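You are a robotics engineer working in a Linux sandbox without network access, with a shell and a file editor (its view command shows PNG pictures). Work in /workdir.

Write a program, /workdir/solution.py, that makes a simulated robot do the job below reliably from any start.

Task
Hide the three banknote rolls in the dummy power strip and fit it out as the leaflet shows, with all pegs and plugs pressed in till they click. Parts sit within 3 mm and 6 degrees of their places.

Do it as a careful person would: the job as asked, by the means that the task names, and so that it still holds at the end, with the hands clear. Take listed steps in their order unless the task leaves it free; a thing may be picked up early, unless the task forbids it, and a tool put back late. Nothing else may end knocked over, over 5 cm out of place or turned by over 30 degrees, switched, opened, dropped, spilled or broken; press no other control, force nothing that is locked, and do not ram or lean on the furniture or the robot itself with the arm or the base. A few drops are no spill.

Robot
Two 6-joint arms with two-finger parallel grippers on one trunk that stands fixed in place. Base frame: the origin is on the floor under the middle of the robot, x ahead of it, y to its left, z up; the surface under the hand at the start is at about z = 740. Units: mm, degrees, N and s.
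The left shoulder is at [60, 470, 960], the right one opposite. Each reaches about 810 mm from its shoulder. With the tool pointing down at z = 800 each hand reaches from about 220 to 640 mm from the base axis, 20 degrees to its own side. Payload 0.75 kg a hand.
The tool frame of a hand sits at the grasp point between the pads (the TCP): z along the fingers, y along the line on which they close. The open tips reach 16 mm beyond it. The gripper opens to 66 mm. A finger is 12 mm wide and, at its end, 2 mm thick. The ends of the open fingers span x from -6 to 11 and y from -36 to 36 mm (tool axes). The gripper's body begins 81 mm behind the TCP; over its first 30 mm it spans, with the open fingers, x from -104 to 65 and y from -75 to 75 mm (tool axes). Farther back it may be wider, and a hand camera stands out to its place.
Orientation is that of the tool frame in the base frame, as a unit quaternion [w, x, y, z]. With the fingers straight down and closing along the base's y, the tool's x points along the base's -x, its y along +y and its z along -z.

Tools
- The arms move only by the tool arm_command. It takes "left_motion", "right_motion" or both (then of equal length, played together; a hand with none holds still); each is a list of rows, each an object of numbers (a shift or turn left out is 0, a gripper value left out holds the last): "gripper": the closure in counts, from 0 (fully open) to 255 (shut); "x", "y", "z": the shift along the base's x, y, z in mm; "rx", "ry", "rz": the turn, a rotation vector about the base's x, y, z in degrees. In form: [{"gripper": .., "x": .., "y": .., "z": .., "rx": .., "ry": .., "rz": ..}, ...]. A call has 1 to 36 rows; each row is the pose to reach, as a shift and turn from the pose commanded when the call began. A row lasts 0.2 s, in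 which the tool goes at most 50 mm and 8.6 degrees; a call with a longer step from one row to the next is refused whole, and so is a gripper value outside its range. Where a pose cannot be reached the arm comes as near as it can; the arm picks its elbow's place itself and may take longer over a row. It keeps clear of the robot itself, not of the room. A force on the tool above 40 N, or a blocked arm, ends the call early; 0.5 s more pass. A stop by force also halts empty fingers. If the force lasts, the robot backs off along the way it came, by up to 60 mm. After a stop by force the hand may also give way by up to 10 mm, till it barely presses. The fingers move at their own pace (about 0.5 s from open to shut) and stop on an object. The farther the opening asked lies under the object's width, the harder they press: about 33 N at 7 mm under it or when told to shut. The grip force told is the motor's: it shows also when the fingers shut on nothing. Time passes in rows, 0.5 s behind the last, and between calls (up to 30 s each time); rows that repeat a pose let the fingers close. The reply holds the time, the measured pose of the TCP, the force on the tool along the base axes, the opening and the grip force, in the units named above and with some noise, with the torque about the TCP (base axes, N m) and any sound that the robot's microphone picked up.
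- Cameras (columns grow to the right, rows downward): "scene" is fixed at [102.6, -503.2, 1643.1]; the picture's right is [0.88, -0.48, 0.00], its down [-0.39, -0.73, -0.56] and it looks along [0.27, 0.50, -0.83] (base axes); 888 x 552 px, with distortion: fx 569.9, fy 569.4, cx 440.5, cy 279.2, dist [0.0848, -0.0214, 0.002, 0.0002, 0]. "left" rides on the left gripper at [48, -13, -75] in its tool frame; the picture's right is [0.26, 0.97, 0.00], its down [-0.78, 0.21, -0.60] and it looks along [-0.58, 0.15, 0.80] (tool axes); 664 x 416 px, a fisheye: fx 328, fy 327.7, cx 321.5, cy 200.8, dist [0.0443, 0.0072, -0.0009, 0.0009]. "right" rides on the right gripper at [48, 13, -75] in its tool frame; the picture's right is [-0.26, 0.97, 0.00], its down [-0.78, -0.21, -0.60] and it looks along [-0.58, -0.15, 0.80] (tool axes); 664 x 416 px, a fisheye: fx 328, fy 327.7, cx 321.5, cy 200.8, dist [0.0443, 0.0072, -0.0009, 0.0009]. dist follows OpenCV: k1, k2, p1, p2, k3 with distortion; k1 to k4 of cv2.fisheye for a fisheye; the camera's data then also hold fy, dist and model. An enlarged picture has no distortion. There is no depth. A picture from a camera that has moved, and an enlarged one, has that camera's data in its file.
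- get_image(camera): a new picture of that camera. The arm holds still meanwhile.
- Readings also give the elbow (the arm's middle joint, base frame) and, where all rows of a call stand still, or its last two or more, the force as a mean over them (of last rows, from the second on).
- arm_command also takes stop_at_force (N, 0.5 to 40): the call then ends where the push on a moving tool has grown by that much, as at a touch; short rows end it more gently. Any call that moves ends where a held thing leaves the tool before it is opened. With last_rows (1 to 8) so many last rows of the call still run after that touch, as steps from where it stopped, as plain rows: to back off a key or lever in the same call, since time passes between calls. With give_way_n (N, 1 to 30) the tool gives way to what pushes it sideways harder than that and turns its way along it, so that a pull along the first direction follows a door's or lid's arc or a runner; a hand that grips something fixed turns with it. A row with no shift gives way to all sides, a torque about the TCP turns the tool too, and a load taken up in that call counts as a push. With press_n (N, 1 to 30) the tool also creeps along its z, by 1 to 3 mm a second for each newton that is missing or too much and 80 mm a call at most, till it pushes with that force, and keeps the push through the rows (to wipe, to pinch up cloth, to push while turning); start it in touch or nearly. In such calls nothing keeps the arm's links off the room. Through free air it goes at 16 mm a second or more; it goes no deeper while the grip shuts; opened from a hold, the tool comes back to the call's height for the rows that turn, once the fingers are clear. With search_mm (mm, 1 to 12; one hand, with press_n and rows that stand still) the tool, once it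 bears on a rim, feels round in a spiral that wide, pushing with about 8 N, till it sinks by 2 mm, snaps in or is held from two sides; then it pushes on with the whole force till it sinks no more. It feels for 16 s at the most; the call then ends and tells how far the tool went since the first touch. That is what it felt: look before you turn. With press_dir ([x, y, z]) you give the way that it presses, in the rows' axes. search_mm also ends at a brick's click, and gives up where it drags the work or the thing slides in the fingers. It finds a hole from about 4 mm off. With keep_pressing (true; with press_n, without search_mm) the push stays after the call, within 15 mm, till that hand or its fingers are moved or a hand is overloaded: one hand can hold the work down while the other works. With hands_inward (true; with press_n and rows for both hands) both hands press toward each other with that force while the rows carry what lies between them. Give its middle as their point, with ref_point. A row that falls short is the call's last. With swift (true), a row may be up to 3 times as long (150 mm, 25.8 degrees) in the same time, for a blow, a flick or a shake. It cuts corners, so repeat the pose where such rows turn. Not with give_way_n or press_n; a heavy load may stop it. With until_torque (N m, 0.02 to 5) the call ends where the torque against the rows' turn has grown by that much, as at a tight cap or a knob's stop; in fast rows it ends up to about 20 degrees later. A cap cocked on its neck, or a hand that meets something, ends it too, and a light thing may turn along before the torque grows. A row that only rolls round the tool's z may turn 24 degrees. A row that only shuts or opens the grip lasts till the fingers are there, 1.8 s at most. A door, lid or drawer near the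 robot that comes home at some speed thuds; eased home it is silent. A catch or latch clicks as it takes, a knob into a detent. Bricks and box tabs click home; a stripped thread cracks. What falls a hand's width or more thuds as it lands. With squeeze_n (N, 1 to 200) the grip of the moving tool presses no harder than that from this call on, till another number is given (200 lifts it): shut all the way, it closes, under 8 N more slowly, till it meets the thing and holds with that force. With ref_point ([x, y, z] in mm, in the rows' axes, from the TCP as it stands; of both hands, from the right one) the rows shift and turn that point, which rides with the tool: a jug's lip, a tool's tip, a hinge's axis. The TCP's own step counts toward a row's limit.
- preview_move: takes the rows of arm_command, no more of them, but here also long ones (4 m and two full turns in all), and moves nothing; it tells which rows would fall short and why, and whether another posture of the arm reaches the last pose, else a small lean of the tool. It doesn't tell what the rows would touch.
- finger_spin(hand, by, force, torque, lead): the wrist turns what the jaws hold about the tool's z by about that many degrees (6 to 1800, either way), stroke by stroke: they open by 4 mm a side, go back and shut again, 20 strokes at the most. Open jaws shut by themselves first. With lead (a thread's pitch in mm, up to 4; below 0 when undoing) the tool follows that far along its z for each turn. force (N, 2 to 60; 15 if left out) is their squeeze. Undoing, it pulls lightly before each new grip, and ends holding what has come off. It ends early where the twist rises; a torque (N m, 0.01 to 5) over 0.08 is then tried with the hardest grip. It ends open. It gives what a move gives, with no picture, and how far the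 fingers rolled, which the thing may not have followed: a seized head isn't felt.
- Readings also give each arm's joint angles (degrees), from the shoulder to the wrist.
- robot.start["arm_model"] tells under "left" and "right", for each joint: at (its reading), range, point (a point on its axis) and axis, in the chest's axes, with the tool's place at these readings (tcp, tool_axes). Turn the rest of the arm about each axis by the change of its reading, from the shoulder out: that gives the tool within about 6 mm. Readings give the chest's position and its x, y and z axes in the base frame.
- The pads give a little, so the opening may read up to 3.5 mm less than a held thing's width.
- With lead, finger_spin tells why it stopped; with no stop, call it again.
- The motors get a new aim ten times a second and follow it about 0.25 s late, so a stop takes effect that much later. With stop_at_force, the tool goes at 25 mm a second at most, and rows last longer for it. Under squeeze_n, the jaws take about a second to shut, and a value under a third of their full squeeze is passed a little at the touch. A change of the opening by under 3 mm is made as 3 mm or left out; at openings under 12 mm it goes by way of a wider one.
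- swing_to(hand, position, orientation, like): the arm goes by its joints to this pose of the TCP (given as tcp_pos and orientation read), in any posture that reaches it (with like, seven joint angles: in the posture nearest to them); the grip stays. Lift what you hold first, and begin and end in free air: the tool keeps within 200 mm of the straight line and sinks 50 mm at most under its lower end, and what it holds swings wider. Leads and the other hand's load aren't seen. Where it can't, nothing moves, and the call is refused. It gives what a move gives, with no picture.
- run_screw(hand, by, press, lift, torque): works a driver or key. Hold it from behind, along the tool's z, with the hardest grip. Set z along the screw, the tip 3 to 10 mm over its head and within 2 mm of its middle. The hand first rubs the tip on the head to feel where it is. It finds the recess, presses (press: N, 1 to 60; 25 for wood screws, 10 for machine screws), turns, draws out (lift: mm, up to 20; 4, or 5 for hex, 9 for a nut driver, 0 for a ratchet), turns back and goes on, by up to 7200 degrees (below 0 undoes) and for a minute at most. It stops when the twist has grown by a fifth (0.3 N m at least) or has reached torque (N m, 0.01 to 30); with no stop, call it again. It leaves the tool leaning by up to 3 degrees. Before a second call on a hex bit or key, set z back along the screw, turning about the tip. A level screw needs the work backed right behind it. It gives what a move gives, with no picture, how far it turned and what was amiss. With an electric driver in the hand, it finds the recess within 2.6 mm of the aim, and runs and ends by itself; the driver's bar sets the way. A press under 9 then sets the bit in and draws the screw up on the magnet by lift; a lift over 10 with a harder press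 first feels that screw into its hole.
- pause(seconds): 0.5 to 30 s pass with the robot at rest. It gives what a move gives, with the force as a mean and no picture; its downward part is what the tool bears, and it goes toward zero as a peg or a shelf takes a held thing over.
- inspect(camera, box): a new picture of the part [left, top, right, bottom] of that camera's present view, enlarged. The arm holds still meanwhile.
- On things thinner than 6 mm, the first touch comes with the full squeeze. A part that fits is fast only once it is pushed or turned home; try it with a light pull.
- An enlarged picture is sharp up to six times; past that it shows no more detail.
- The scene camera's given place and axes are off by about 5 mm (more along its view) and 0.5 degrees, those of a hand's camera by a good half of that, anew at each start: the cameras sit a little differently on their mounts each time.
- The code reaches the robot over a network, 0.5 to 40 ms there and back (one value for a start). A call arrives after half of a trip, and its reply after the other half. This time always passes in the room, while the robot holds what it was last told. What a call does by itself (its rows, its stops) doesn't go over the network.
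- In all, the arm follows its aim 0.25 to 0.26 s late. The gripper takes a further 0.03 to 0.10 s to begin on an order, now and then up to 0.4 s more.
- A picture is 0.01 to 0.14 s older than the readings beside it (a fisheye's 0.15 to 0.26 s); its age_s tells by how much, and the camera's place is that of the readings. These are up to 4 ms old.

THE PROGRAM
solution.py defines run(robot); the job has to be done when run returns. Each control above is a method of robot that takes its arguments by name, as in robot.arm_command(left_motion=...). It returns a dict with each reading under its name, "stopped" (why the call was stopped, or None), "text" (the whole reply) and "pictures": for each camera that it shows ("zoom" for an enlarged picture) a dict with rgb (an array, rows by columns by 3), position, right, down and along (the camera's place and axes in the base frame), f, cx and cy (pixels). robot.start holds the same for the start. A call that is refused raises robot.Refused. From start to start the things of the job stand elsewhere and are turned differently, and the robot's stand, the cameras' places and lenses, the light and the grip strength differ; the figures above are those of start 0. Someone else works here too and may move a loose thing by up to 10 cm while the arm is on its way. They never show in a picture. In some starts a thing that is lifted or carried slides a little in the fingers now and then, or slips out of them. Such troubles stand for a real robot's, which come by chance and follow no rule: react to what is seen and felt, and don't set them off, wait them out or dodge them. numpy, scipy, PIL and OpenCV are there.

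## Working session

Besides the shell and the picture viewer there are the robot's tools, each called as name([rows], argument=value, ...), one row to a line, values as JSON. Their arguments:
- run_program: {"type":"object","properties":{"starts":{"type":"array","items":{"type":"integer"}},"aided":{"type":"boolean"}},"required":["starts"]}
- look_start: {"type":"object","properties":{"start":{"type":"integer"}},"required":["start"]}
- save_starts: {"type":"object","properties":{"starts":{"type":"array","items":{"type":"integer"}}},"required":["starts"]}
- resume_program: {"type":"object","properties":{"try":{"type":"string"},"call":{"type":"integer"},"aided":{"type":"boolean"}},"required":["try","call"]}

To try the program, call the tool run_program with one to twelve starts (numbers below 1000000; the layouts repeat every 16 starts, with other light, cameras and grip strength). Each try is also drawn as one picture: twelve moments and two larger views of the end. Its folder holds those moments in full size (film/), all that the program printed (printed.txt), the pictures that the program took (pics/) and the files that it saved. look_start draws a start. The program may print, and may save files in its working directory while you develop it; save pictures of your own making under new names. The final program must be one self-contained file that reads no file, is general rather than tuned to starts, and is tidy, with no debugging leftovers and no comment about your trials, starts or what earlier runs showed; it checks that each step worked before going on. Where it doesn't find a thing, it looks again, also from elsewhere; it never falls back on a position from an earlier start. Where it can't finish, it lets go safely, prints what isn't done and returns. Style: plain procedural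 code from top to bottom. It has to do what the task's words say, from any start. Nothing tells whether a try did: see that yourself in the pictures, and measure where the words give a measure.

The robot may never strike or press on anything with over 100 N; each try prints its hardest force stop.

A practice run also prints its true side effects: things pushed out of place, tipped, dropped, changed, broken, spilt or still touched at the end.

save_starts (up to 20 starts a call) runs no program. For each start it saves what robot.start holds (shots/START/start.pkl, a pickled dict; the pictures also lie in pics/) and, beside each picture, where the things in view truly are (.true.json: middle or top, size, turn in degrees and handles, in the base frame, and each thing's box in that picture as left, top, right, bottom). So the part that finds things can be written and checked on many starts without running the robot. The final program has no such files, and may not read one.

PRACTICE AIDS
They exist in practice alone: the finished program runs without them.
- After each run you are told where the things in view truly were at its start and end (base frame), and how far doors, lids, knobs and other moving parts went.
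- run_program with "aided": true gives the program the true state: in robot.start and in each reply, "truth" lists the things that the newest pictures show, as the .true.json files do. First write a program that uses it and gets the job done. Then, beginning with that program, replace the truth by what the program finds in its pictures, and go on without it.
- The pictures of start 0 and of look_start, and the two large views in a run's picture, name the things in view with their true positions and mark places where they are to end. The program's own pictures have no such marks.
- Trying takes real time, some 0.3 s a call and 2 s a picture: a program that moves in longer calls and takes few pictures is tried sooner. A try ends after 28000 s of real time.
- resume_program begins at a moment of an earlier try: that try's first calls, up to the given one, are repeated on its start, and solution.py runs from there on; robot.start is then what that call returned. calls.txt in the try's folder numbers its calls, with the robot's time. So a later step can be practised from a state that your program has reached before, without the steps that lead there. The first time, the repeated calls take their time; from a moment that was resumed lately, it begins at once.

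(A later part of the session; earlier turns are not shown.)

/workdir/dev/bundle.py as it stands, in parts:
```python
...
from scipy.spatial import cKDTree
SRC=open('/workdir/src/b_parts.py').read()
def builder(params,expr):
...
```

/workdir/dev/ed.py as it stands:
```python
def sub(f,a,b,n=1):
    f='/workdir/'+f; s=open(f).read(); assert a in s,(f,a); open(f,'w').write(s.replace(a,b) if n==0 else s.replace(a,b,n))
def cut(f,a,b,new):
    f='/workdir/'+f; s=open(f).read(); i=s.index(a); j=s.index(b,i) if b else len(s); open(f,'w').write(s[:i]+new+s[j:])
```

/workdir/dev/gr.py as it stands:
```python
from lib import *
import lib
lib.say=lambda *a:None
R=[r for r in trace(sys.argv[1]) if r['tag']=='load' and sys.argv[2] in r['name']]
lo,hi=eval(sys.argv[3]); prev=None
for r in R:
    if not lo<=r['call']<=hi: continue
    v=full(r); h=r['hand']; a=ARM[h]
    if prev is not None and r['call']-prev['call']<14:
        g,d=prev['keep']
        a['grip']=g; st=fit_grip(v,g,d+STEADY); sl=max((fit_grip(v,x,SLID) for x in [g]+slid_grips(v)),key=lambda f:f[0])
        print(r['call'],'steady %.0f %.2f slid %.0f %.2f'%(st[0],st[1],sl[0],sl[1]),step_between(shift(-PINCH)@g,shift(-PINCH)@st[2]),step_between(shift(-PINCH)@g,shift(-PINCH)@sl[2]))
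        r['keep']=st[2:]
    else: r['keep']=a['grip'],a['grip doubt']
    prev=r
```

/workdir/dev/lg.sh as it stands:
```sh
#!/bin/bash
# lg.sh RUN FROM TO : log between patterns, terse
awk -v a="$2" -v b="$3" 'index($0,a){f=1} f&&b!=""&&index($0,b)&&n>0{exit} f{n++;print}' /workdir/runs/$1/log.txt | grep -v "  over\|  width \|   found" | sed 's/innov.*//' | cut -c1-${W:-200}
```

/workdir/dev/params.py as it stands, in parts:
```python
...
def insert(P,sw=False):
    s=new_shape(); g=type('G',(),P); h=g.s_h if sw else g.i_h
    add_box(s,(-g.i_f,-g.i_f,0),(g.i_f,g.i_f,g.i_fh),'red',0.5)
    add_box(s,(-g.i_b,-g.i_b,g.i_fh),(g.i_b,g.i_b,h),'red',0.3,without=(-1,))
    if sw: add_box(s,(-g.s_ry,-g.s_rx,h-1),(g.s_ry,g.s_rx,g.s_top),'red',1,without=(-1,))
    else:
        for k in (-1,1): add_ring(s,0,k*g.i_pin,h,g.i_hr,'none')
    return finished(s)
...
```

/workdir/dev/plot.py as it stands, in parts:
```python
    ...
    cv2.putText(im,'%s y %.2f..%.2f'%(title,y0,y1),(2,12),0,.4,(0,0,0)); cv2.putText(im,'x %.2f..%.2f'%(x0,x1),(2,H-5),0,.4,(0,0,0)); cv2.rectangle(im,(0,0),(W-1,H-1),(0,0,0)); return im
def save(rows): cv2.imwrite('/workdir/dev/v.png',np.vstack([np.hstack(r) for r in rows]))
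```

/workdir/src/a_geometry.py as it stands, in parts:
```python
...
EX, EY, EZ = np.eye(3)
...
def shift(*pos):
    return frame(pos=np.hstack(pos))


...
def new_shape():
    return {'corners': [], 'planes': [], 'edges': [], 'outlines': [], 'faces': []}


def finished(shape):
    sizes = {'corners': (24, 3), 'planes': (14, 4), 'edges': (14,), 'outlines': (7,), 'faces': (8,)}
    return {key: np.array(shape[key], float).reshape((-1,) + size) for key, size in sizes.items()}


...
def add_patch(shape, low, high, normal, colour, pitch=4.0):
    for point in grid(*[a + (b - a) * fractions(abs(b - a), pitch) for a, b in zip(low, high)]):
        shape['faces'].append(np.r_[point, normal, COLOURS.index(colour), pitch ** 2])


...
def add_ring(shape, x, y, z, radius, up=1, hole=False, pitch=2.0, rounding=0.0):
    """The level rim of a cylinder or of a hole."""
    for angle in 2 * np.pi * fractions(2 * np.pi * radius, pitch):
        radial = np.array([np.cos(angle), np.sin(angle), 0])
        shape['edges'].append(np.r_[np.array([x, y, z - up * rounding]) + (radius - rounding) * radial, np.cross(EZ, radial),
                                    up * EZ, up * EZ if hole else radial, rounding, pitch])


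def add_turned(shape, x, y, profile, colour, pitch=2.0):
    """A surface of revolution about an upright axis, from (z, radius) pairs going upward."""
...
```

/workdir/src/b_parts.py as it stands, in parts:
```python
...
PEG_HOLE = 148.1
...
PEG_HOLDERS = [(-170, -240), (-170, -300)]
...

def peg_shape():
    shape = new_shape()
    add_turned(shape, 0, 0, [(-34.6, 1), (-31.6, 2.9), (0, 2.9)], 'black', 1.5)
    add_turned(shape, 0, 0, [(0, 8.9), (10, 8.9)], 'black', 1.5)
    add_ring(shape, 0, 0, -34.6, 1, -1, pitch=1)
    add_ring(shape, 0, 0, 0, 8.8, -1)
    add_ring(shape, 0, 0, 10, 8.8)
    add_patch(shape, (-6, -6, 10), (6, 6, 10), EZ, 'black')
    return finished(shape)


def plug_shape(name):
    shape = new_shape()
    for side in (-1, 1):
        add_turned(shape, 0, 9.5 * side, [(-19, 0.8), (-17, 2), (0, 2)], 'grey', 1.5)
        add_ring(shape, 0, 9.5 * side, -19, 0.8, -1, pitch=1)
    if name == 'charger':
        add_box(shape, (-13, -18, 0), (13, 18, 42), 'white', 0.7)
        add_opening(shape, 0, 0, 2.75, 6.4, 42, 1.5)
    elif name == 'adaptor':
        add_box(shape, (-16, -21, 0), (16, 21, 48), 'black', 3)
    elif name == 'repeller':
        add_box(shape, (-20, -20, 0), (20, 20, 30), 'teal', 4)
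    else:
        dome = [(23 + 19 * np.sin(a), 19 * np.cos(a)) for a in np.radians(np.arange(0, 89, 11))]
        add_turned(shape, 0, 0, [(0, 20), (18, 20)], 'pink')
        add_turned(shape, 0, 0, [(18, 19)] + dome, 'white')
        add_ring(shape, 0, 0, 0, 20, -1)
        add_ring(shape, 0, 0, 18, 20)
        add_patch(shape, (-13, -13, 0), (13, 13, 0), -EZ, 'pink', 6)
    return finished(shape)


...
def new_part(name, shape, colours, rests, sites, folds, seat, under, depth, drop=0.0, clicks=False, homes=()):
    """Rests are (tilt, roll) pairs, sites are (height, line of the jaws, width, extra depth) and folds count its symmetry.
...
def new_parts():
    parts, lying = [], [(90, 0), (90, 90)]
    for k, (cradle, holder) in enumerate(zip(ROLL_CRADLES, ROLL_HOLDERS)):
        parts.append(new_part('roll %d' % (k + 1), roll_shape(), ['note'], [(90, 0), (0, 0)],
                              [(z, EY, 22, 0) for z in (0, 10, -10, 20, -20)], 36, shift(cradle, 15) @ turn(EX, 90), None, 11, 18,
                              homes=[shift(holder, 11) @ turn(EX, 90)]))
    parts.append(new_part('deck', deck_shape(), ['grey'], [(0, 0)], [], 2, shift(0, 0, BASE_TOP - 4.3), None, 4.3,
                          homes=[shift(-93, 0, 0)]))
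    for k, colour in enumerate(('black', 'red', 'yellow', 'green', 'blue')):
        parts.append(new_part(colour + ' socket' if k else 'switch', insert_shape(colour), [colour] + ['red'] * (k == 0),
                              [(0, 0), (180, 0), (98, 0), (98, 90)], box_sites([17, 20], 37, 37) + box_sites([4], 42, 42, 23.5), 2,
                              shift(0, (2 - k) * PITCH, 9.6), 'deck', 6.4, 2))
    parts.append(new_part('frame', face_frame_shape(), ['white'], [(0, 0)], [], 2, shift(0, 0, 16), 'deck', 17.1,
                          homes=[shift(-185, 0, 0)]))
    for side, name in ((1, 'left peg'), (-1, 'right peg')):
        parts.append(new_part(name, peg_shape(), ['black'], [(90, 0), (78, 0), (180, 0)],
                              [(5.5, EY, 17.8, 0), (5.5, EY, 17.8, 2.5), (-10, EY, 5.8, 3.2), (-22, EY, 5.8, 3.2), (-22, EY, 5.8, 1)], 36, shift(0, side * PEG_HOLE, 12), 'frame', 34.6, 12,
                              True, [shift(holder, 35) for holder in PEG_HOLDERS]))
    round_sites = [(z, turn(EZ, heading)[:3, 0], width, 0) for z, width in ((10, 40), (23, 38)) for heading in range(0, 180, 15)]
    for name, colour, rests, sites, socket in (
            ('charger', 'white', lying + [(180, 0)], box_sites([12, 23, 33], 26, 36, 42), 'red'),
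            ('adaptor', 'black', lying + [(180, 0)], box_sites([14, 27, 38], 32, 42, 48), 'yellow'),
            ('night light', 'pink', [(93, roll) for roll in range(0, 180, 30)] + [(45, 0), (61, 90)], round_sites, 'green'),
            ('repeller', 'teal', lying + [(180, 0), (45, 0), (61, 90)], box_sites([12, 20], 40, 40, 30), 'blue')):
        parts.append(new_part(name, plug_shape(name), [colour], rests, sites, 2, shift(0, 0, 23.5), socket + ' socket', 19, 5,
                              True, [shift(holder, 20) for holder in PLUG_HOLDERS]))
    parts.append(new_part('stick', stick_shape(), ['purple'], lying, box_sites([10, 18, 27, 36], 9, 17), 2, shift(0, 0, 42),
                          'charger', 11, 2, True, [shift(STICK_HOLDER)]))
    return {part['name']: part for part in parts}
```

```bash
cd /workdir && cat > /tmp/e.py <<'EOF'
import sys; sys.path.insert(0,'/workdir/dev')
from ed import *
cut('src/b_parts.py','def peg_shape','def plug_shape','''def peg_shape():
    shape = new_shape()
    add_turned(shape, 0, 0, [(-34.1, 1), (-30.7, 2.9), (0, 2.9)], 'black', 1.5)
    add_turned(shape, 0, 0, [(0, 9), (9.1, 9), (11, 7.5)], 'black', 1.5)
    add_ring(shape, 0, 0, -34.1, 1, -1, pitch=1)
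    add_ring(shape, 0, 0, -31.9, 2.9, -1, pitch=1, rounding=1.6)
    add_ring(shape, 0, 0, 0, 8.9, -1)
    add_ring(shape, 0, 0, 10, 9, rounding=1.6)
    add_ring(shape, 0, 0, 11, 7.5)
    add_patch(shape, (-5, -5, 11), (5, 5, 11), EZ, 'black')
    return finished(shape)


''')
cut('src/b_parts.py',"    for side, name in ((1, 'left peg')","    round_sites","""    peg_sites = [(5.5, EY, 18, 0), (7, EY, 18, 0), (5.5, EY, 18, 2.5), (-10, EY, 5.8, 3.2), (-22, EY, 5.8, 3.2), (-22, EY, 5.8, 1)]
    for side, name in ((1, 'left peg'), (-1, 'right peg')):
        parts.append(new_part(name, peg_shape(), ['black'], [(90, 0), (78, 0), (180, 0)], peg_sites, 36,
                              shift(0, side * PEG_HOLE, 12), 'frame', 34.1, 12, True, [shift(holder, 35) for holder in PEG_HOLDERS]))
""")
EOF
python /tmp/e.py && export OMP_NUM_THREADS=1 && cd dev && time python gr.py 026_start0 peg "(700,1060)"
```

```text
706 steady 625 0.88 slid 658 0.92 [ 0.21  0.04  0.08 -0.06  0.13 -0.14] [ 0.65  0.02 -0.42 -0.14  0.56 -0.2 ]
710 steady 575 0.93 slid 582 0.93 [ 0.15  0.01 -0.1  -0.03  0.14 -0.05] [ 0.58  0.05 -0.44 -0.13  1.48 -0.26]
714 steady 777 1.00 slid 801 1.02 [ 0.03  0.   -0.15  0.04 -0.39  0.04] [ 0.27 -0.02 -0.56  0.05 -0.48  0.08]
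719 steady 737 0.99 slid 769 1.03 [ 0.05  0.01 -0.06 -0.01  0.02 -0.03] [ 0.27  0.   -0.36 -0.08  0.2  -0.1 ]
723 steady 684 1.01 slid 704 1.03 [ 0.04 -0.01 -0.04 -0.    0.07  0.01] [ 0.29 -0.03 -0.32 -0.05  0.6  -0.05]
734 steady 613 1.02 slid 633 1.04 [ 0.03 -0.   -0.03 -0.01  0.05 -0.  ] [ 0.32 -0.01 -0.02  0.03  2.01  0.04]
786 steady 823 0.95 slid 875 1.00 [-0.19 -0.08  0.16 -0.07 -0.87 -0.05] [-0.06 -0.03 -0.43 -0.03 -2.23  0.01]
789 steady 795 0.93 slid 877 0.96 [-0.04  0.03  0.04  0.05 -0.26 -0.07] [ 0.11  0.19 -0.62  0.15 -1.63 -0.11]
793 steady 844 0.97 slid 885 0.94 [ 0.    0.05  0.01  0.04 -0.07 -0.  ] [ 0.41  0.23 -1.46  0.5  -1.74 -0.35]
820 steady 660 0.95 slid 672 0.95 [ 0.17  0.01  0.01 -0.   -0.25  0.04] [ 0.45  0.04 -0.43  0.06 -0.61  0.04]
825 steady 558 0.97 slid 571 0.98 [ 0.1   0.01 -0.06  0.01  0.02  0.01] [ 0.48  0.   -0.41  0.13  1.07  0.17]
829 steady 697 0.94 slid 702 0.94 [-0.01  0.   -0.06 -0.02 -0.32 -0.02] [ 0.1   0.02 -0.27 -0.02 -0.45 -0.03]
834 steady 645 0.93 slid 667 0.94 [ 0.04  0.01 -0.02 -0.01  0.05 -0.04] [ 0.19  0.03 -0.29 -0.14 -0.22 -0.15]
837 steady 607 0.95 slid 616 0.95 [ 0.04  0.   -0.04 -0.    0.03 -0.02] [ 0.18  0.06 -0.44 -0.18 -0.71 -0.2 ]
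919 steady 385 0.75 slid 558 0.96 [-0.07  0.02 -0.02 -0.12  0.26 -0.04] [ 0.22  0.09 -0.7   0.14  7.11 -0.02]
924 steady 288 0.73 slid 354 0.76 [-0.01 -0.01 -0.02 -0.03  0.42  0.  ] [ 0.62  0.01 -0.22  0.5  12.1   0.04]
927 steady 315 0.73 slid 401 0.81 [ 0.03  0.01  0.02 -0.01  0.37 -0.01] [ 0.29  0.11 -0.47  0.11  6.55 -0.03]
1010 steady 1103 0.99 slid 1129 1.01 [ 0.33 -0.02  0.13  0.04  1.86  0.19] [ 0.43 -0.    0.08 -0.02  4.2   0.37]
1015 steady 1138 1.02 slid 1140 1.02 [ 0.1   0.01 -0.01  0.03  0.68  0.1 ] [ 0.16  0.01 -0.08  0.04  0.81  0.14]
1019 steady 1147 1.02 slid 1149 1.02 [ 0.03  0.02 -0.06 -0.    0.31  0.02] [ 0.01  0.03 -0.   -0.02  0.58  0.01]
1049 steady 689 0.98 slid 705 0.98 [ 0.18 -0.02  0.02 -0.1  -0.18 -0.1 ] [ 0.52  0.02 -0.41 -0.05  0.1  -0.09]
1052 steady 577 0.98 slid 610 1.00 [ 0.13  0.01 -0.1   0.01  0.01  0.01] [ 0.53  0.05 -0.52  0.09  1.1   0.11]
1055 steady 576 1.01 slid 574 1.00 [ 0.08  0.01 -0.09  0.01  0.02  0.01] [ 0.35  0.07 -0.89  0.09 -1.22  0.06]
real	0m17.516s
user	0m16.151s
sys	0m0.427s
```

```bash
cd /workdir && W=230 dev/lg.sh 026_start0 "left peg" "charger" | head -150
```

```text
=== #44 roll 1 clock 121.2 cpu 28.74
roll 1 0 121.2
   close roll 1 0.88 0.99
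   off seat [-80.   165.6   -3.66  -0.68  -0.05  -0.17] 0
   plan 1.67 8 22 [('left', ([ 0.  , -0.01, -1.  ]))] [-80.   247.6   11.34]
   there roll 1 0.99 0.9
   there roll 1 0.99 0.95
   miss 0.21 [([ 0.2 ,  0.04, -0.2 , -0.05,  0.18, -0.42])]
   widths [21.0] 22
   grip left 0.96 0.96 [-0.37 -0.   -0.33  0.    0.19  0.36] 
   place True 2 2.05 1.43
   grip left 0.94 0.94 [-0.06 -0.03  0.05 -0.01 -0.06 -0.11] 
   grip left 0.93 0.93 [ 0.01  0.02  0.04  0.01 -0.03  0.02] 
   grip left 0.93 0.93 [ 0.01  0.02 -0.01  0.01  0.01  0.03] 
   there roll 1 0.99 0.82
   off seat [ 0.16 -0.54  0.63  1.51  0.01 -0.59] 0
=== #80 roll 2 clock 173.4 cpu 31.62
roll 2 0 173.4
   close roll 2 0.84 0.99
   off seat [-19.79 245.94  -3.69  -0.78  -0.08  -0.17] 0
   plan 2.83 8 22 [('left', ([ 0.  , -0.27, -0.96]))] [-19.79 245.94  11.31]
   there roll 2 1.0 0.87
   there roll 2 1.0 0.91
   miss 0.53 [([ 0.32,  0.39,  0.4 , -0.09, -0.55, -0.57])]
   widths [21.0] 22
   grip left 0.95 0.95 [ 0.01 -0.14 -0.28 -0.02  0.3  -0.04] 
   place True 2 6.09 2.63
   grip left 0.96 0.96 [-0.04  0.13  0.03  0.11 -0.15 -0.07] 
   grip left 0.95 0.95 [-0.04  0.05  0.06  0.04 -0.17 -0.03] 
   grip left 0.96 0.96 [-0.06  0.03 -0.    0.03 -0.13 -0.04] 
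   there roll 2 1.0 0.89
   off seat [-0.56  0.97  0.84 -1.69 -0.24  0.04] 0
=== #116 roll 3 clock 228.4 cpu 34.39
roll 3 0 228.4
   close roll 3 0.9 0.99
   off seat [ 40.35 328.57  -3.69  -0.32  -0.03   0.02] 0
   plan 3.63 8 22 [('left', ([ 0.  , -0.09, -1.  ]))] [ 40.35 246.57  11.31]
   there roll 3 0.99 0.92
   there roll 3 1.0 0.94
   miss 0.37 [([-0.31,  0.1 , -0.36, -0.06,  0.05,  0.07])]
   widths [21.0] 22
   grip left 0.91 0.91 [-0.55 -0.05 -0.16  0.01  0.42 -0.02] 
   place False 8 0.0 3.53
   grip left 0.86 0.86 [ 0.03 -0.    0.24  0.01 -0.48  0.03] 
   grip left 0.86 0.86 [ 0.07  0.04  0.02 -0.01 -0.05  0.05] 
   grip left 0.88 0.88 [ 0.01  0.05 -0.01 -0.02 -0.05  0.01] 
roll 3 1 282.0
   close roll 3 0.86 0.97
   off seat [-92.76  51.76  12.93  -0.12   0.13 -89.51] 0
   plan 1.77 8 22 [('right', ([-0.,  0., -1.]))] [-92.76 -30.24  27.93]
   there roll 3 0.99 0.92
   there roll 3 1.0 0.95
   miss 0.83 [([-0.24, -0.74,  1.31,  0.34, -0.18,  0.01])]
   widths [21.0] 22
   grip right 0.93 0.93 [-0.25 -0.1   0.27 -0.05  0.18  0.12] 
   place True 2 2.99 1.69
   grip right 0.95 0.95 [-0.06 -0.04 -0.02  0.01  0.2   0.12] 
   grip right 0.94 0.94 [-0.01 -0.01  0.    0.   -0.06 -0.  ] 
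   grip right 0.95 0.95 [-0.    0.02 -0.07  0.01  0.08  0.02] 
   there roll 3 1.0 0.9
   off seat [-0.58 -0.81  0.67  1.95  0.08 -0.78] 0
   check roll 1 0.98 0.67
   check roll 2 0.98 0.84
   check roll 3 1.0 0.83
=== #196 deck clock 374.3 cpu 51.37
deck 0 374.3
   close deck 0.97 0.63
   off seat [-92.2   -0.49 -25.69   0.17   0.17   0.06] 0
   plan 0 8 58 [('left', ([-0.  , -0.42, -0.91])), ('right', ([-0.  ,  0.43, -0.91]))] [-92.2   -0.49   0.01]
   there deck 0.44 0.98
   there deck 0.4 0.96
   there deck 0.42 0.99
   there deck 0.4 0.97
   miss 0.52 [([-0.43,  0.21,  0.48, -0.14,  0.14,  0.07]), ([ 0.23, -0.52,  0.13,  0.35,  0.13, -0.19])]
   widths [57.7, 57.7] 58
   grip left 1.0 1.0 [ 0.63 -0.16 -0.97  0.35  0.5   0.09] 
   grip right 0.89 0.89 [ 0.65  0.58 -0.31 -0.75  0.12 -0.16] 
   place True 8 0 0
   grip left 1.01 1.01 [ 0.51  0.17 -0.81 -0.01  0.42  0.06] 
   grip right 0.89 0.89 [-0.26  0.07  0.54  0.03 -0.23  0.07] 
   grip left 0.99 0.99 [ 0.35  0.11 -0.71 -0.02  0.34  0.04] 
   grip right 0.9 0.9 [ 0.05 -0.14 -0.12  0.01  0.05 -0.06] 
   grip left 1.02 1.02 [ 0.08 -0.09 -0.19  0.05  0.09 -0.01] 
   grip right 0.9 0.9 [-0.07  0.01  0.12 -0.07 -0.07 -0.03] 
   settle 0 0.21 [0. 0.]
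   grip left 1.01 1.01 [ 0.05 -0.03 -0.12  0.03  0.06  0.  ] 
   grip right 0.83 0.83 [ 0.13 -0.08 -0.26 -0.04  0.1  -0.05] 
   settle 1 0.54 [ 0.03 -0.  ]
   there deck 0.45 1.0
   there deck 0.45 0.93
   off seat [ 0.65  0.67  0.58 -0.01  0.02  0.23] 0
   check deck 0.74 0.94
=== #270 red socket clock 495.2 cpu 62.99
red socket 0 495.2
   close red socket 0.88 1.0
   off seat [-109.6   306.43  -34.44    0.56   -1.22   -0.1 ] 0
   plan 0.44 8 37 [('left', ([-0.15,  0.01, -0.99]))] [-109.6   360.43    0.86]
   there red socket 0.96 0.97
   there red socket 0.94 0.97
   miss 0.45 [([ 0.31, -0.41, -0.33,  0.15,  0.3 , -0.16])]
   widths [35.8] 37
   grip left 0.94 0.94 [ 0.25  0.02  0.36 -0.14  1.12 -0.25] 
   place True 8 0.0 0.29
   grip left 0.92 0.92 [ 0.03 -0.05 -0.07  0.15  0.11  0.06] 
   grip left 0.96 0.96 [ 0.05 -0.   -0.03  0.02  0.1  -0.02] 
   grip left 0.97 0.97 [ 0.04  0.   -0.03  0.01  0.1  -0.04] 
   settle 0 0.68 [-0.  0.]
   there red socket 0.94 0.96
   off seat [ 0.28  0.6   0.48  1.69 -0.87 -0.34] 0
=== #311 switch clock 558.3 cpu 66.12
switch 0 558.3
   close switch 0.99 1.0
   off seat [-146.48  177.31  -34.95    0.25   -0.24  -10.66] 0
   plan 0.36 8 37 [('left', ([ 0.01,  0.  , -1.  ]))] [-146.01  285.8     0.26]
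   there switch 1.0 0.91
   there switch 1.0 0.94
   miss 0.34 [([-0.28,  0.  , -0.64, -0.07, -0.14, -0.29])]
   widths [35.8] 37
   grip left 0.97 0.97 [ 0.42 -0.04  0.21  0.07  0.76 -0.02] 
   place True 8 0.0 0.18
   grip left 0.96 0.96 [-0.04  0.05  0.06 -0.15 -0.03 -0.  ] 
   grip left 0.97 0.97 [ 0.01 -0.01 -0.01 -0.    0.01  0.  ] 
   grip left 0.97 0.97 [ 0.03 -0.02 -0.02  0.02  0.07  0.  ] 
   settle 0 0.26 [-0.  0.]
   there switch 0.97 0.91
   off seat [-0.95 -0.83 -0.59 -2.94  1.7  -0.56] 0
=== #354 yellow socket clock 619.1 cpu 69.02
yellow socket 0 619.1
   close yellow socket 0.89 0.96
   off seat [ 95.95 359.41 -37.98  -7.55  11.   -71.2 ] 0
   plan 0.72 8 37 [('left', ([ 0.2 ,  0.14, -0.97]))] [ 97.11 360.31  -2.84]
   there yellow socket 1.0 0.86
   there yellow socket 1.0 0.94
   miss 0.35 [([ 0.28,  0.17,  0.07, -0.05, -0.17, -0.03])]
   widths [36.1] 37
   grip left 1.03 1.03 [ 0.04  0.17 -0.07 -0.62  0.29 -0.16] 
   place True 8 0.0 0.37
   grip left 1.04 1.04 [ 0.05  0.05  0.18  0.11 -0.02 -0.1 ] 
   grip left 1.03 1.03 [-0.01  0.    0.07  0.04  0.01 -0.02] 
   grip left 1.02 1.02 [-0.01 -0.03  0.02  0.09  0.    0.02] 
   settle 0 1.02 [-0. -0.]
   grip left 1.01 1.01 [-0.01 -0.02  0.01  0.05 -0.01  0.01] 
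   settle 1 0.3 [0.27 0.25]
   settle 2 0.23 [ 0.29 -0.16]
   grip left 1.02 1.02 [ 0.01 -0.02  0.01  0.06  0.01  0.02] 
   settle 3 1.11 [ 0.43 -0.58]
   grip left 1.02 1.02 [ 0.   -0.02 -0.    0.05  0.01  0.01] 
   settle 4 0.76 [ 1.35 -0.33]
   settle 5 0.2 [0.28 0.22]
   there yellow socket 1.0 0.94
```

```bash
cd /workdir && grep -n "STIFFNESS =" -r old runs/016_start1/solution.py; cat dev/harness.py | head -60; cat dev/plan.py; grep -n "=== " runs/026_start0/log.txt; sed -n 1,12p runs/026_start0/calls.txt | cut -c1-200
```

```text
old/src_016/j_handle.py:6:STIFFNESS = np.array([43, 265, 227, 78, 37, 10.4])
runs/016_start1/solution.py:1626:STIFFNESS = np.array([43, 265, 227, 78, 37, 10.4])
import numpy as np, pickle, time, os, cv2
from scipy.spatial.transform import Rotation as Rot
LOG=[]; ROB=[None]; cmd={}; LAST={}
def pose(r,h):
    w,x,y,z=r[h+'_orientation']
    return np.array(r[h+'_tcp_pos']),Rot.from_quat([x,y,z,w]).as_matrix()
def begin(robot):
    ROB[0]=robot; LAST.update(robot.start)
    LOG.append(('start',{},dict(robot.start),0))
    for h in ('left','right'): cmd[h]=pose(robot.start,h)
def call(name,**k):
    t=time.time()
    r=getattr(ROB[0],name)(**k)
    LAST.update(r)
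    LOG.append((name,k,dict(r),time.time()-t))
    return r
def go(tg,grip=None,n=None,hold=0):
    m={}; N=1
    for h,(p,R) in tg.items():
        d=np.array(p)-cmd[h][0]; rv=Rot.from_matrix(R@cmd[h][1].T).as_rotvec(degrees=True)
        m[h]=(d,rv); N=max(N,int(np.ceil(np.linalg.norm(d)/35)),int(np.ceil(np.linalg.norm(rv)/8)))
    N=n or N
    k={}
    for h,(d,rv) in m.items():
        k[h+'_motion']=[dict(zip(('x','y','z','rx','ry','rz'),map(float,np.r_[d,rv]*min(1,(i+1)/N))),**({} if grip is None else {'gripper':grip})) for i in range(N+hold)]
    r=call('arm_command',**k)
    for h in tg: cmd[h]=(np.array(tg[h][0],float),tg[h][1])
    if r['stopped']: print('STOPPED',r['stopped'])
    return r
D=np.diag([-1.,1,-1])
def O(yaw,tilt,roll=0): return Rot.from_euler('ZY',[yaw,-tilt],degrees=True).as_matrix()@D@Rot.from_euler('z',roll,degrees=True).as_matrix()
def proj(p,X):
    X=np.atleast_2d(np.array(X,float)); c=(X-p['position'])@np.array([p['right'],p['down'],p['along']]).T
    xy=c[:,:2]/c[:,2:]; r2=(xy**2).sum(1,keepdims=True)
    if p.get('model')=='fisheye':
        r=np.sqrt(r2)+1e-9; t=np.arctan(r); k=p['dist']; xy=xy/r*t*(1+k[0]*t**2+k[1]*t**4+k[2]*t**6+k[3]*t**8)
    elif p.get('model')=='radial':
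        k=p['dist']; xy=xy*(1+k[0]*r2+k[1]*r2**2)
    return xy*p['f']+[p['cx'],p['cy']]
def zoom(cam,p,X,half):
    u=proj(p,X)[0]; d=np.linalg.norm(np.array(X)-p['position']); h=max(half*p['f']/d,p['rgb'].shape[0]/12); w=h*1.6
    H,W=p['rgb'].shape[:2]
    u=np.clip(u,[w,h],[W-w,H-h])
    return call('inspect',camera=cam,box=[int(u[0]-w),int(u[1]-h),int(u[0]+w),int(u[1]+h)])
def end(): pickle.dump(LOG,open('log.pkl','wb'))
from det import *
STEPS=['roll 1','roll 2','roll 3','deck','yellow socket','red socket','green socket','switch','blue socket','frame','left peg','right peg','adaptor','charger','night light','repeller','stick']
FRESH=new_parts()
def load_layout(run):
    R=trace(run); unpack(R[-1]); PARTS.clear(); PARTS.update(FRESH); used=set()
    for n,p in PARTS.items():
        p.update(pose=None,seated=False)
        xs=[i for i,x in enumerate(Lb) if x['run']==run and x['name']==NAME.get(n) and i not in used]
        if xs: used.add(xs[0]); p['pose']=Lb[xs[0]]['pose']
        elif n in NAME: print('missing',n)
        else: p['pose']=p['homes'][0]
def desc(T): return '%.0f%s'%(np.degrees(np.arccos(-T[2,2])),'^' if T[2,0]>.1 else '_' if T[2,0]<-.1 else '')
def simulate(p,due=True):
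    s=''
    for k in range(5):
        pl=choose_grasp(p)
        if pl is None:
            G,W,own=grasps_of(p); maps=room_maps(p)
            return s+' NOPLAN seat%s take%s'%([int(np.isfinite(seat_costs(p,h,G,W[:,None],maps)[0]).sum()) for h in HANDS],[int(np.isfinite(tool_costs(h,p['pose']@G,W[:,None],maps)[0]).sum()) for h in HANDS])
        if k==0: s='%.1f'%pl['cost']
        (h,g),=pl['grasps'].items(); s+=' %s%s/%d'%(h[0].upper(),desc(p['pose']@g),pl['room'])+('w%d'%pl['width'] if pl['width'] not in [round(x[2]) for x in p['sites']] or pl['width']<7 else ''); ARM[h].update(load=p,grip=inverse(g),width=pl['width']-1)
        try: pc=choose_place(p,due)
        except Setback: return s+' NOPLACE'
        finally: ARM[h]['load']=None
        p['pose']=(seat_pose(p) if pc['seat'] else pc['pose'])@pc['twin']; s+='>%s/%d'%(desc(p['pose']@g),pc['room'])+('+%.0f'%pc['lift'] if pc['lift']>.5 else '')
        if pc['seat'] or not due: return s
    return s+' LOOP'
if __name__=='__main__':
  for run in [r for r in RUNS if len(sys.argv)<2 or r.split('start')[1] in sys.argv[1].split(',')]:
    load_layout(run); o=[]; t=time.time()
    def do(n,due=True):
        p=PARTS[n]
        if p['pose'] is not None and p['sites']:
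            s=simulate(p,due)
            if len(sys.argv)>2 or not due or 'NO' in s or 'LOOP' in s or ('w' in s and 'w6' not in s) or s.count('>')>2 or '/0' in s: o.append(n.replace(' socket','').replace(' ','')[:6]+' '+s)
        if due: p['pose']=seat_pose(p); p['seated']=True
    for n in STEPS[:3]: do(n)
    for n in STEPS[10:16]:
        if cost_after(PARTS[n],[PARTS[m] for m in STEPS[3:12] if m!=n])>=100: o.append('EARLY'); do(n,False)
    do('deck')
    for grp in (['switch','red socket','yellow socket','green socket','blue socket'],['frame'],['left peg'],['right peg'],['charger','adaptor','night light','repeller'],['stick']):
        g=best_order([PARTS[n] for n in grp]) if len(grp)>1 else [PARTS[grp[0]]]
        if len(g)>1: o.append(''.join(p['name'][0] for p in g))
        for p in g: do(p['name'])
    print(run[9:],(-ROBOT['stand'][:2,3]).round(-1),'%.0fs'%(time.time()-t),' | '.join(o),flush=True)
18:=== #44 roll 1 clock 121.2 cpu 28.74
43:=== #80 roll 2 clock 173.4 cpu 31.62
67:=== #116 roll 3 clock 228.4 cpu 34.39
116:=== #196 deck clock 374.3 cpu 51.37
166:=== #270 red socket clock 495.2 cpu 62.99
194:=== #311 switch clock 558.3 cpu 66.12
221:=== #354 yellow socket clock 619.1 cpu 69.02
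279:=== #443 green socket clock 742.9 cpu 72.92
319:=== #507 blue socket clock 833.8 cpu 76.15
373:=== #590 frame clock 972.5 cpu 82.78
415:=== #652 left peg clock 1071.9 cpu 86.35
492:=== #770 right peg clock 1266.5 cpu 107.22
562:=== #897 left peg clock 1541.1 cpu 143.22
619:=== #985 right peg clock 1696.1 cpu 158.01
695:=== #1141 right peg clock 2020.3 cpu 187.89
770:=== #1305 left peg clock 2359.4 cpu 220.47
785:=== #1501 left peg clock 2829.2 cpu 305.13
798:=== #1661 left peg clock 3217.4 cpu 379.3
815:=== #1894 left peg clock 3792.2 cpu 511.43
824:=== #2001 end clock 3983.8 cpu 562.62
1 3.7 s arm_command
2 3.7 s get_image
3 7.0 s arm_command
4 7.0 s get_image
5 7.2 s get_image
6 11.2 s arm_command
7 11.2 s get_image
8 14.9 s arm_command
9 19.4 s arm_command
10 19.4 s get_image
11 24.3 s arm_command
12 27.5 s arm_command
```

```bash
cd /workdir && awk '/=== #[0-9]+ (charger|adaptor|night|repeller|stick)/{f=1} f' runs/026_start1/log.txt | grep -v "  width \|   found" | sed 's/innov.*//' | cut -c1-220 | head -130
```

```text
=== #868 charger clock 1479.6 cpu 136.95
charger 0 1479.6
   close charger 1.02 1.0
   off seat [ 144.98 -385.32  -54.36   -6.27  -89.52   -5.71] 0
   plan 3.38 8 36 [('right', ([ 0.34, -0.04, -0.94]))] [ 146.13 -332.99    4.95]
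   there charger 0.92 0.95
   there charger 1.0 0.84
   miss 0.11 [([-0.33, -0.11,  0.27,  0.68, -1.3 , -0.04])]
   widths [35.1] 36
   grip right 0.89 0.89 [-0.23 -0.17  1.03 -0.61  1.33  0.45] 
   place False 8 0.0 3.02
   grip right 0.7 0.7 [ 0.    0.01 -0.02  0.04 -0.06  0.03] 
   grip right 0.84 0.84 [-0.02  0.04 -0.24 -0.03 -0.18 -0.04] 
   grip right 0.82 0.82 [ 0.01  0.03 -0.14 -0.01 -0.07 -0.03] 
     over [[-0.65 -0.63  0.81]]
     over [[-0.23  0.35  0.28]]
     over [[-0.09  0.47  0.29]]
     over [[-0.09  0.47  0.29]]
charger 1 1542.0
   close charger 0.93 1.0
   off seat [-123.34  -99.58  -46.51   -0.13  -89.59    0.65] 0
   plan 1.26 8 36 [('left', ([ 0.7 ,  0.  , -0.71]))] [-122.19  -47.25   12.8 ]
   there charger 0.73 0.98
   there charger 1.0 0.7
   miss 0.56 [([ 0.04, -0.01, -1.52,  0.62,  0.37,  0.23])]
   widths [35.1] 36
   grip left 0.72 0.72 [-0.11 -0.56 -0.34  0.75 -0.35  0.68] 
   place True 8 0.0 0.59
   grip left 1.0 1.0 [-0.06 -0.06  0.06  0.22 -0.04  0.09] 
   grip left 0.98 0.98 [-0.03  0.01  0.03  0.05 -0.02  0.01] 
   grip left 0.97 0.97 [-0.02 -0.02  0.02  0.05 -0.01  0.02] 
   settle 0 0.55 [ 0. -0.]
     over [[ 0.68 -0.09 20.64]]
     over [[ 0.57 -0.26 15.41]]
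     over [[ 0.57 -0.26 15.41]]
     over [[ 0.91 -1.05 13.04]]
     over [[ 1.01 -1.09  8.36]]
     over [[ 1.61 -1.11  7.  ]]
     over [[ 1.77 -1.22  6.71]]
     over [[ 1.77 -1.22  6.71]]
   thumb left -10.0 315.0 0.07
   there charger 0.94 0.96
   stands [-0.05 -0.33  7.03 -1.03 -0.48  0.62]
   touch [[ 0.14 -0.23  0.25]]
   push 10 None read [ 7.95 -6.24 13.31  0.13  0.08  0.04] [  8.34  45.84 111.16] 0
   push 18 None read [ 1.58 -1.16 19.98  0.39  0.63 -0.02] [  9.58  44.48 110.92] 0
      #958 arm_command stopped in row 14 (left hand): the force on the tool passed its limit at 40 N (the readings are from after the stop); the commanded pose is now the measured one []
   push 25 stopped in row 14 (left hand): the force on the tool passed  read [-6.98  5.38 26.86 -0.25 -0.21 -0.01] [ 12.14  43.62 112.35] 0
   there charger 0.99 0.67
   off seat [-0.38 -1.45  6.44  1.46 -0.52 -0.45] 1
charger 2 1648.6
   close charger 0.95 0.95
   off seat [-0.25 -1.22  6.23  5.02  0.24  0.88] 1
   thumb left -10.0 315.0 0.08
   there charger 1.0 0.94
   stands [-0.3  -1.22  6.16  5.07 -0.28  0.94]
   touch [[-0.1   0.11  0.98]]
   push 10 None read [13.91 -9.38 10.99 -0.02 -0.18  0.09] [  7.84  43.85 111.88] 0
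   push 18 None read [ 4.04 -1.15 19.73  0.46  0.53 -0.08] [ 12.79  41.22 110.59] 0
   push 25 None read [-5.36  5.91 28.05  0.08  0.01  0.04] [ 13.16  40.86 110.25] 0
      #976 arm_command stopped in row 4 (left hand): the force on the tool passed its limit at 45 N (the readings are from after the stop); the commanded pose is now the measured one []
   push 30 stopped in row 4 (left hand): the force on the tool passed i read [-4.82  5.01 33.49 -0.18 -0.22  0.04] [ 14.03  40.54 111.54] 0
   there charger 0.95 0.64
   off seat [-0.94 -1.41  5.07  0.65 -0.8  -0.56] 2
charger 3 1686.2
   close charger 0.84 0.92
   off seat [-1.23 -1.23  5.58  5.43 -0.02  0.43] 2
   thumb left -10.0 315.0 0.09
   there charger 1.0 0.91
   stands [-1.11 -1.32  5.61  5.55 -0.79  0.74]
   touch [[ 0.59 -0.6   0.67]]
   push 10 None read [ 16.14 -10.8   11.9    0.48   0.34   0.05] [  7.88  43.01 111.01] 0
   push 18 None read [ 0.95  0.91 19.48  0.09 -0.14 -0.03] [  9.79  41.83 110.45] 0
   push 25 None read [-3.78  4.1  28.95  0.17  0.09 -0.07] [ 10.35  40.83 110.05] 0
      #993 arm_command stopped in row 4 (left hand): the force on the tool passed its limit at 45 N (the readings are from after the stop); the commanded pose is now the measured one []
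   push 30 stopped in row 4 (left hand): the force on the tool passed i read [-7.87  7.85 30.9  -0.26 -0.23  0.04] [ 10.73  40.97 112.02] 0
   there charger 0.94 0.7
   off seat [-0.74 -1.33  5.27  0.67 -0.79 -0.63] 3
charger 4 1722.8
   close charger 0.82 0.93
   off seat [-1.5  -1.21  5.62  5.35  0.76  0.53] 3
   thumb left -10.0 315.0 0.09
   there charger 1.0 0.94
   stands [-0.89 -1.3   5.42  5.5  -0.78  0.78]
   touch [[ 0.45 -0.25  1.12]]
   push 10 None read [ 15.4  -10.86  12.01   0.44   0.38   0.02] [  7.98  43.37 111.27] 0
   push 18 None read [ 0.7   0.65 19.67 -0.06 -0.1   0.08] [  8.55  43.12 110.86] 0
   push 25 None read [-5.58  5.16 27.76  0.02 -0.13 -0.01] [  8.24  43.03 109.97] 0
      #1010 arm_command stopped in row 3 (left hand): the force on the tool passed its limit at 42 N (the readings are from after the stop); the commanded pose is now the measured one []
   push 30 stopped in row 3 (left hand): the force on the tool passed i read [-8.6   7.02 29.41 -0.22 -0.26 -0.01] [  9.46  42.72 112.7 ] 0
   there charger 0.92 0.7
   off seat [-1.14 -1.02  4.86  0.77 -0.88 -0.45] 4
charger 5 1759.1
   close charger 0.92 0.94
   off seat [-1.5  -0.69  4.67  5.45  0.17  0.54] 4
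   thumb left -10.0 315.0 0.1
   there charger 1.0 0.9
   stands [-1.2  -0.88  4.97  5.37 -0.83  0.88]
   touch [[ 0.42 -0.72  0.99]]
   push 10 None read [ 15.76 -10.74  11.71   0.39   0.37   0.03] [  7.58  43.46 110.77] 0
   push 18 None read [-0.43  2.21 19.34 -0.02 -0.08 -0.04] [  9.68  41.57 110.03] 0
   push 25 None read [-5.9   5.71 28.    0.46  0.6  -0.07] [  9.45  41.06 109.61] 0
      #1029 arm_command stopped in row 7 (left hand): the force on the tool passed its limit at 40 N (the readings are from after the stop); the commanded pose is now the measured one []
   push 30 stopped in row 7 (left hand): the force on the tool passed i read [-11.94  10.42  31.34  -0.19  -0.15   0.  ] [  9.7   41.03 111.24] 0
   there charger 0.94 0.71
   off seat [-0.63 -1.26  4.97  0.65 -0.76 -0.54] 5
charger 6 1798.8
   close charger 0.96 0.94
   off seat [-0.11 -1.11  5.16  5.42 -0.59  0.71] 5
   plan 0.57 8 26 [('left', ([ 0.01, -0.25, -0.97]))] [ 1.04 51.76 64.46]
   there charger 1.0 0.93
   there charger 1.0 0.95
   miss 0.37 [([ 0.33,  0.11, -0.26, -0.17,  0.02,  0.26])]
   widths [25.1] 26
   grip left 0.92 0.92 [ 0.07  0.    0.12  0.17  0.36 -0.31] 
   place True 8 0.0 0.27
      #1051 arm_command stopped in row 4 (left hand): the force on the tool passed its limit at 40 N (the readings are from after the stop); the commanded pose is now the measured one []
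   SETBACK stopped in row 4 (left hand): the force on the tool passed its limit at 40 N (the readings are from after the stop); the commanded pose is now the measured one
charger 7 1836.0
   place True 8 0.0 0.27
      #1054 arm_command stopped in row 3 (left hand): the force on the tool passed its limit at 40 N (the readings are from after the stop); the commanded pose is now the measured one []
   SETBACK stopped in row 3 (left hand): the force on the tool passed its limit at 40 N (the readings are from after the stop); the commanded pose is now the measured one
charger 8 1841.0
   place True 8 0.0 0.27
   grip left 0.92 0.92 [ 0.06  0.03  0.01 -0.08  0.05  0.04] 
   grip left 0.92 0.92 [ 0.01 -0.01  0.02  0.04  0.01  0.02] 
   grip left 0.91 0.91 [ 0.02 -0.01  0.    0.01  0.01  0.01] 
   settle 0 2.49 [-0. -0.]
     over [[ 1.17 -1.3  23.99]]
     over [[ 1.05 -1.49 23.93]]
```

```bash
cd /workdir && sed -n '28,62p;150,186p;290,345p;515,550p' runs/016_start1/log.txt | sed 's/innov.*//' | cut -c1-200
```

```text
   there left peg 0.83 0.77
   miss 0.59 [([ 0.  ,  0.63,  0.31, -0.27, -0.24, -0.03])]
   widths [16.5] 17.8
   grip left 0.9 [-2.7   0.19 -0.14  0.09 -0.63  0.11] 
   place True 8 10 0.93
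   grip left 0.88 [0.53 0.01 2.29 0.11 2.81 0.1 ] 
   at [[ 3.74  2.48 65.43]] [([-1.82,  1.28,  1.09])]
   settle 0.48 [[ 0.29 -0.37 46.78]]
   grip left 0.91 [-0.02  0.04  0.09 -0.27  0.6  -0.08] 
   at [[ 0.13 -0.27 46.21]] [([0.27, 0.91, 0.23])]
   settle 0.41 [[ 0.21  0.32 38.22]]
   grip left 0.82 [ 0.   -0.01 -0.01  0.02  0.17 -0.06] 
   settle 0.66 [[-0.01 -0.13 37.65]] [0. 0.]
   enter 34.1 [[-0.85 -1.58 34.07]]
   enter 32.1 [[-0.83  0.76 31.61]]
   down 25.6 [[-0.48  0.53 25.32]]
   down 19.6 [[ 0.15  0.07 21.33]]
   down 13.6 [[ 1.42 -0.3  19.03]]
   down 9.0 [[ 1.33 -0.34 14.25]]
   down 9.0 [[ 1.34 -0.44 13.76]]
   grip left 0.92 [-0.01  0.01 -0.04 -0.03 -0.03  0.05] 
   final [[ 1.44 -0.07 14.05]]
   there left peg 0.55 0.87
   seat miss [ 0.13  0.56 13.85 -0.61 -2.52 -0.58]
   thumb left 0.0 330.0 0.01 [0. 0.]
   stands [ 0.06  0.73 13.86 -1.33 -2.09 14.42]
   touch [[ 0.7  -0.19  1.63]]
   push 8 None [([-4.2, 2.1, 11.7], ([ -0.08, 148.41,  78.3 ]))] None
   pushed [[0.24 0.09 0.56]]
   push 16 None [([3.9, -2.3, 13.8], ([ -3.18, 150.65,  70.31]))] None
   pushed [[-2.86  2.33 -7.42]]
      #650 arm_command None ['heard: snap']
   push 24 None [([8.7, -5.6, 23.1], ([ -3.33, 150.97,  66.37]))] None
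   pushed [[ -3.01   2.65 -11.36]]
      #651 arm_command stopped in row 3 (left hand): the force on the tool passed its limit at 40 N (the readings are from after the stop); the commanded pose is now the measured one ['stops so far: 1
   at [[ 0.03 -0.29 31.83]] [([ 0.45, -0.19,  0.39])]
      #731 arm_command None ['stops so far: 1, the hardest at 40 N']
      #732 arm_command None ['stops so far: 1, the hardest at 40 N']
      #733 arm_command None ['stops so far: 1, the hardest at 40 N']
   settle 0.71 [[ 0.05  0.59 24.08]]
   grip right 1.0 [-0.07 -0.02 -0.02  0.05 -0.11 -0.02] 
      #735 arm_command None ['stops so far: 1, the hardest at 40 N']
      #736 arm_command None ['stops so far: 1, the hardest at 40 N']
      #737 arm_command None ['stops so far: 1, the hardest at 40 N']
      #738 arm_command None ['stops so far: 1, the hardest at 40 N']
      #739 arm_command None ['stops so far: 1, the hardest at 40 N']
      #740 arm_command None ['stops so far: 1, the hardest at 40 N']
   settle 0.38 [[ 0.28 -0.25 20.22]] [-0.  0.]
      #741 arm_command None ['stops so far: 1, the hardest at 40 N']
   enter 18.5 [[-0.19 -0.26 19.44]]
      #742 arm_command None ['stops so far: 1, the hardest at 40 N']
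   enter 16.5 [[-0.22 -0.02 16.41]]
      #743 arm_command None ['stops so far: 1, the hardest at 40 N']
   down 10.0 [[-0.13  0.15 10.76]]
      #744 arm_command None ['stops so far: 1, the hardest at 40 N']
   down 4.0 [[0.06 1.51 9.01]]
      #745 arm_command None ['stops so far: 1, the hardest at 40 N']
   down -1.0 [[-0.18  1.78  5.43]]
      #746 arm_command None ['stops so far: 1, the hardest at 40 N']
   down -1.0 [[-0.24  1.73  5.12]]
      #747 arm_command None ['stops so far: 1, the hardest at 40 N']
   push 8 None [([-3.5, -2.0, 9.7], ([   1.56, -106.49,   43.48]))] None
   pushed [[-0.26  1.58  2.53]]
      #748 arm_command None ['stops so far: 1, the hardest at 40 N']
   push 16 None [([-0.2, -0.7, 18.8], ([   1.66, -106.5 ,   41.11]))] None
   pushed [[-0.17  1.58  0.16]]
      #749 arm_command None ['heard: snap', 'stops so far: 1, the hardest at 40 N']
   push 24 None [([7.3, 2.0, 25.2], ([   1.84, -106.35,   36.8 ]))] None
   pushed [[ 0.02  1.72 -4.15]]
      #750 arm_command None ['stops so far: 1, the hardest at 40 N']
   push 32 None [([12.2, 4.3, 35.4], ([   2.42, -105.37,   35.18]))] None
   pushed [[ 0.6   2.7  -5.76]]
      #825 arm_command None ['stops so far: 3, the hardest at 40 N']
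   miss 0.54 [([-0.05, -0.47, -0.21, -0.29, -0.57, -0.08])]
      #826 arm_command None ['stops so far: 3, the hardest at 40 N']
   widths [35.1] 36
      #827 arm_command None ['stops so far: 3, the hardest at 40 N']
   grip left 0.53 [ 0.65  0.06  0.4  -0.05  1.54 -0.08] 
   place True 8 0.0 0.51
      #829 arm_command None ['stops so far: 3, the hardest at 40 N']
      #830 arm_command None ['stops so far: 3, the hardest at 40 N']
   grip left 0.38 [ 0.02 -0.02  0.04  0.   -0.1   0.06] 
   at [[-0.38 -2.95 50.37]] [([-0.25, -1.71, -0.22])]
      #832 arm_command None ['stops so far: 3, the hardest at 40 N']
      #833 arm_command None ['stops so far: 3, the hardest at 40 N']
      #834 arm_command None ['stops so far: 3, the hardest at 40 N']
   settle 0.42 [[ 0.29  0.31 30.96]]
   grip left 0.38 [ 0.02 -0.04  0.    0.06  0.    0.08] 
   at [[ 0.57  0.59 30.83]] [([-0.93, -0.95,  0.43])]
      #836 arm_command None ['stops so far: 3, the hardest at 40 N']
      #837 arm_command None ['stops so far: 3, the hardest at 40 N']
      #838 arm_command None ['stops so far: 3, the hardest at 40 N']
   settle 0.49 [[ 0.43 -0.19 22.61]]
   grip left 0.61 [-0.06 -0.09 -4.23  0.54 11.81 -0.16] 
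      #840 arm_command None ['stops so far: 3, the hardest at 40 N']
      #841 arm_command None ['stops so far: 3, the hardest at 40 N']
      #842 arm_command None ['stops so far: 3, the hardest at 40 N']
      #843 arm_command None ['stops so far: 3, the hardest at 40 N']
   settle 0.17 [[ 0.17  0.04 20.22]] [-0.  0.]
      #844 arm_command None ['stops so far: 3, the hardest at 40 N']
   enter 18.5 [[-0.15  0.42 19.73]]
      #845 arm_command None ['stops so far: 3, the hardest at 40 N']
   enter 16.5 [[-0.06  0.6  19.75]]
      #846 arm_command None ['stops so far: 3, the hardest at 40 N']
   enter 14.5 [[ 0.71 -0.69 16.04]]
      #847 arm_command None ['stops so far: 3, the hardest at 40 N']
   down 10.0 [[ 2.13 -2.18 15.78]]
      #848 arm_command None ['stops so far: 3, the hardest at 40 N']
   down 4.0 [[2.1  1.22 6.03]]
      #849 arm_command None ['stops so far: 3, the hardest at 40 N']
   down -1.0 [[1.96 0.87 1.79]]
      #850 arm_command None ['stops so far: 3, the hardest at 40 N']
   down -1.0 [[1.95 0.55 1.79]]
      #851 arm_command None ['stops so far: 3, the hardest at 40 N']
   push 8 None [([3.9, -8.1, 13.3], ([ 2.58, 52.73, 40.67]))] None
   pushed [[ 1.25  0.13 -0.08]]
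      #852 arm_command None ['stops so far: 3, the hardest at 40 N']
   push 16 None [([6.0, -9.2, 13.6], ([-3.01, 57.13, 27.2 ]))] None
   pushed [[ -4.34   4.54 -13.55]]
      #853 arm_command None ['stops so far: 3, the hardest at 40 N']
   push 24 None [([10.9, -13.8, 24.7], ([-2.78, 56.57, 26.64]))] None
   pushed [[ -4.1    3.97 -14.11]]
      #854 arm_command None ['stops so far: 3, the hardest at 40 N']
   push 32 None [([13.2, -17.0, 31.2], ([-2.67, 56.39, 25.87]))] None
   pushed [[ -3.99   3.79 -14.88]]
   grip left 0.6 [ 1.33 -0.08  0.63 -0.01  2.54  0.04] 
   final [[ -1.59   4.5  -13.34]]
      #856 arm_command None ['stops so far: 3, the hardest at 40 N']
      #979 arm_command None ['stops so far: 4, the hardest at 40 N']
      #980 arm_command None ['stops so far: 4, the hardest at 40 N']
      #981 arm_command None ['stops so far: 4, the hardest at 40 N']
   settle 0.51 [[-0.36 -0.16 22.07]]
   grip left 1.0 [ 0.    0.04  0.01 -0.06  0.02 -0.02] 
      #983 arm_command None ['stops so far: 4, the hardest at 40 N']
      #984 arm_command None ['stops so far: 4, the hardest at 40 N']
      #985 arm_command None ['stops so far: 4, the hardest at 40 N']
      #986 arm_command None ['stops so far: 4, the hardest at 40 N']
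   settle 0.21 [[ 0.04 -0.2  20.3 ]] [0. 0.]
      #987 arm_command None ['stops so far: 4, the hardest at 40 N']
   enter 18.5 [[-0.33  0.63 18.62]]
      #988 arm_command None ['stops so far: 4, the hardest at 40 N']
   enter 16.5 [[ 0.18  0.93 17.27]]
      #989 arm_command None ['stops so far: 4, the hardest at 40 N']
   enter 14.5 [[-0.06  0.73 14.73]]
      #990 arm_command None ['stops so far: 4, the hardest at 40 N']
   down 10.0 [[ 0.5  -0.15 12.6 ]]
      #991 arm_command None ['stops so far: 4, the hardest at 40 N']
   down 4.0 [[ 1.65 -1.03  7.  ]]
      #992 arm_command None ['stops so far: 4, the hardest at 40 N']
   down -1.0 [[ 1.84 -1.04  6.89]]
      #993 arm_command None ['stops so far: 4, the hardest at 40 N']
   down -1.0 [[ 1.9 -0.9  5.9]]
      #994 arm_command None ['stops so far: 4, the hardest at 40 N']
   push 8 None [([4.9, -6.4, 9.6], ([ 2.46, -1.84, 44.94]))] None
   pushed [[ 1.51 -0.67  3.76]]
      #995 arm_command None ['stops so far: 4, the hardest at 40 N']
   push 16 None [([10.7, -12.1, 17.6], ([ 1.66, -0.95, 42.51]))] None
   pushed [[0.71 0.21 1.33]]
      #996 arm_command None ['heard: snap', 'stops so far: 4, the hardest at 40 N']
   push 24 None [([14.4, -19.3, 24.6], ([ 0.06,  0.73, 39.63]))] None
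   pushed [[-0.89  1.89 -1.55]]
      #997 arm_command stopped in row 3 (left hand): the force on the tool passed its limit at 40 N (the readings are from after the stop); the commanded pose is now the measured one ['stops so far: 5
   push 32 stopped in row 3 (left hand): the force on the tool passed its limit at 40 N (the readings are from after the stop); the commanded pose is now the measured one [([-1.7, 2.0, 1.1], ([ 0.21, 
   pushed [[-0.74  2.24 -0.83]]
```

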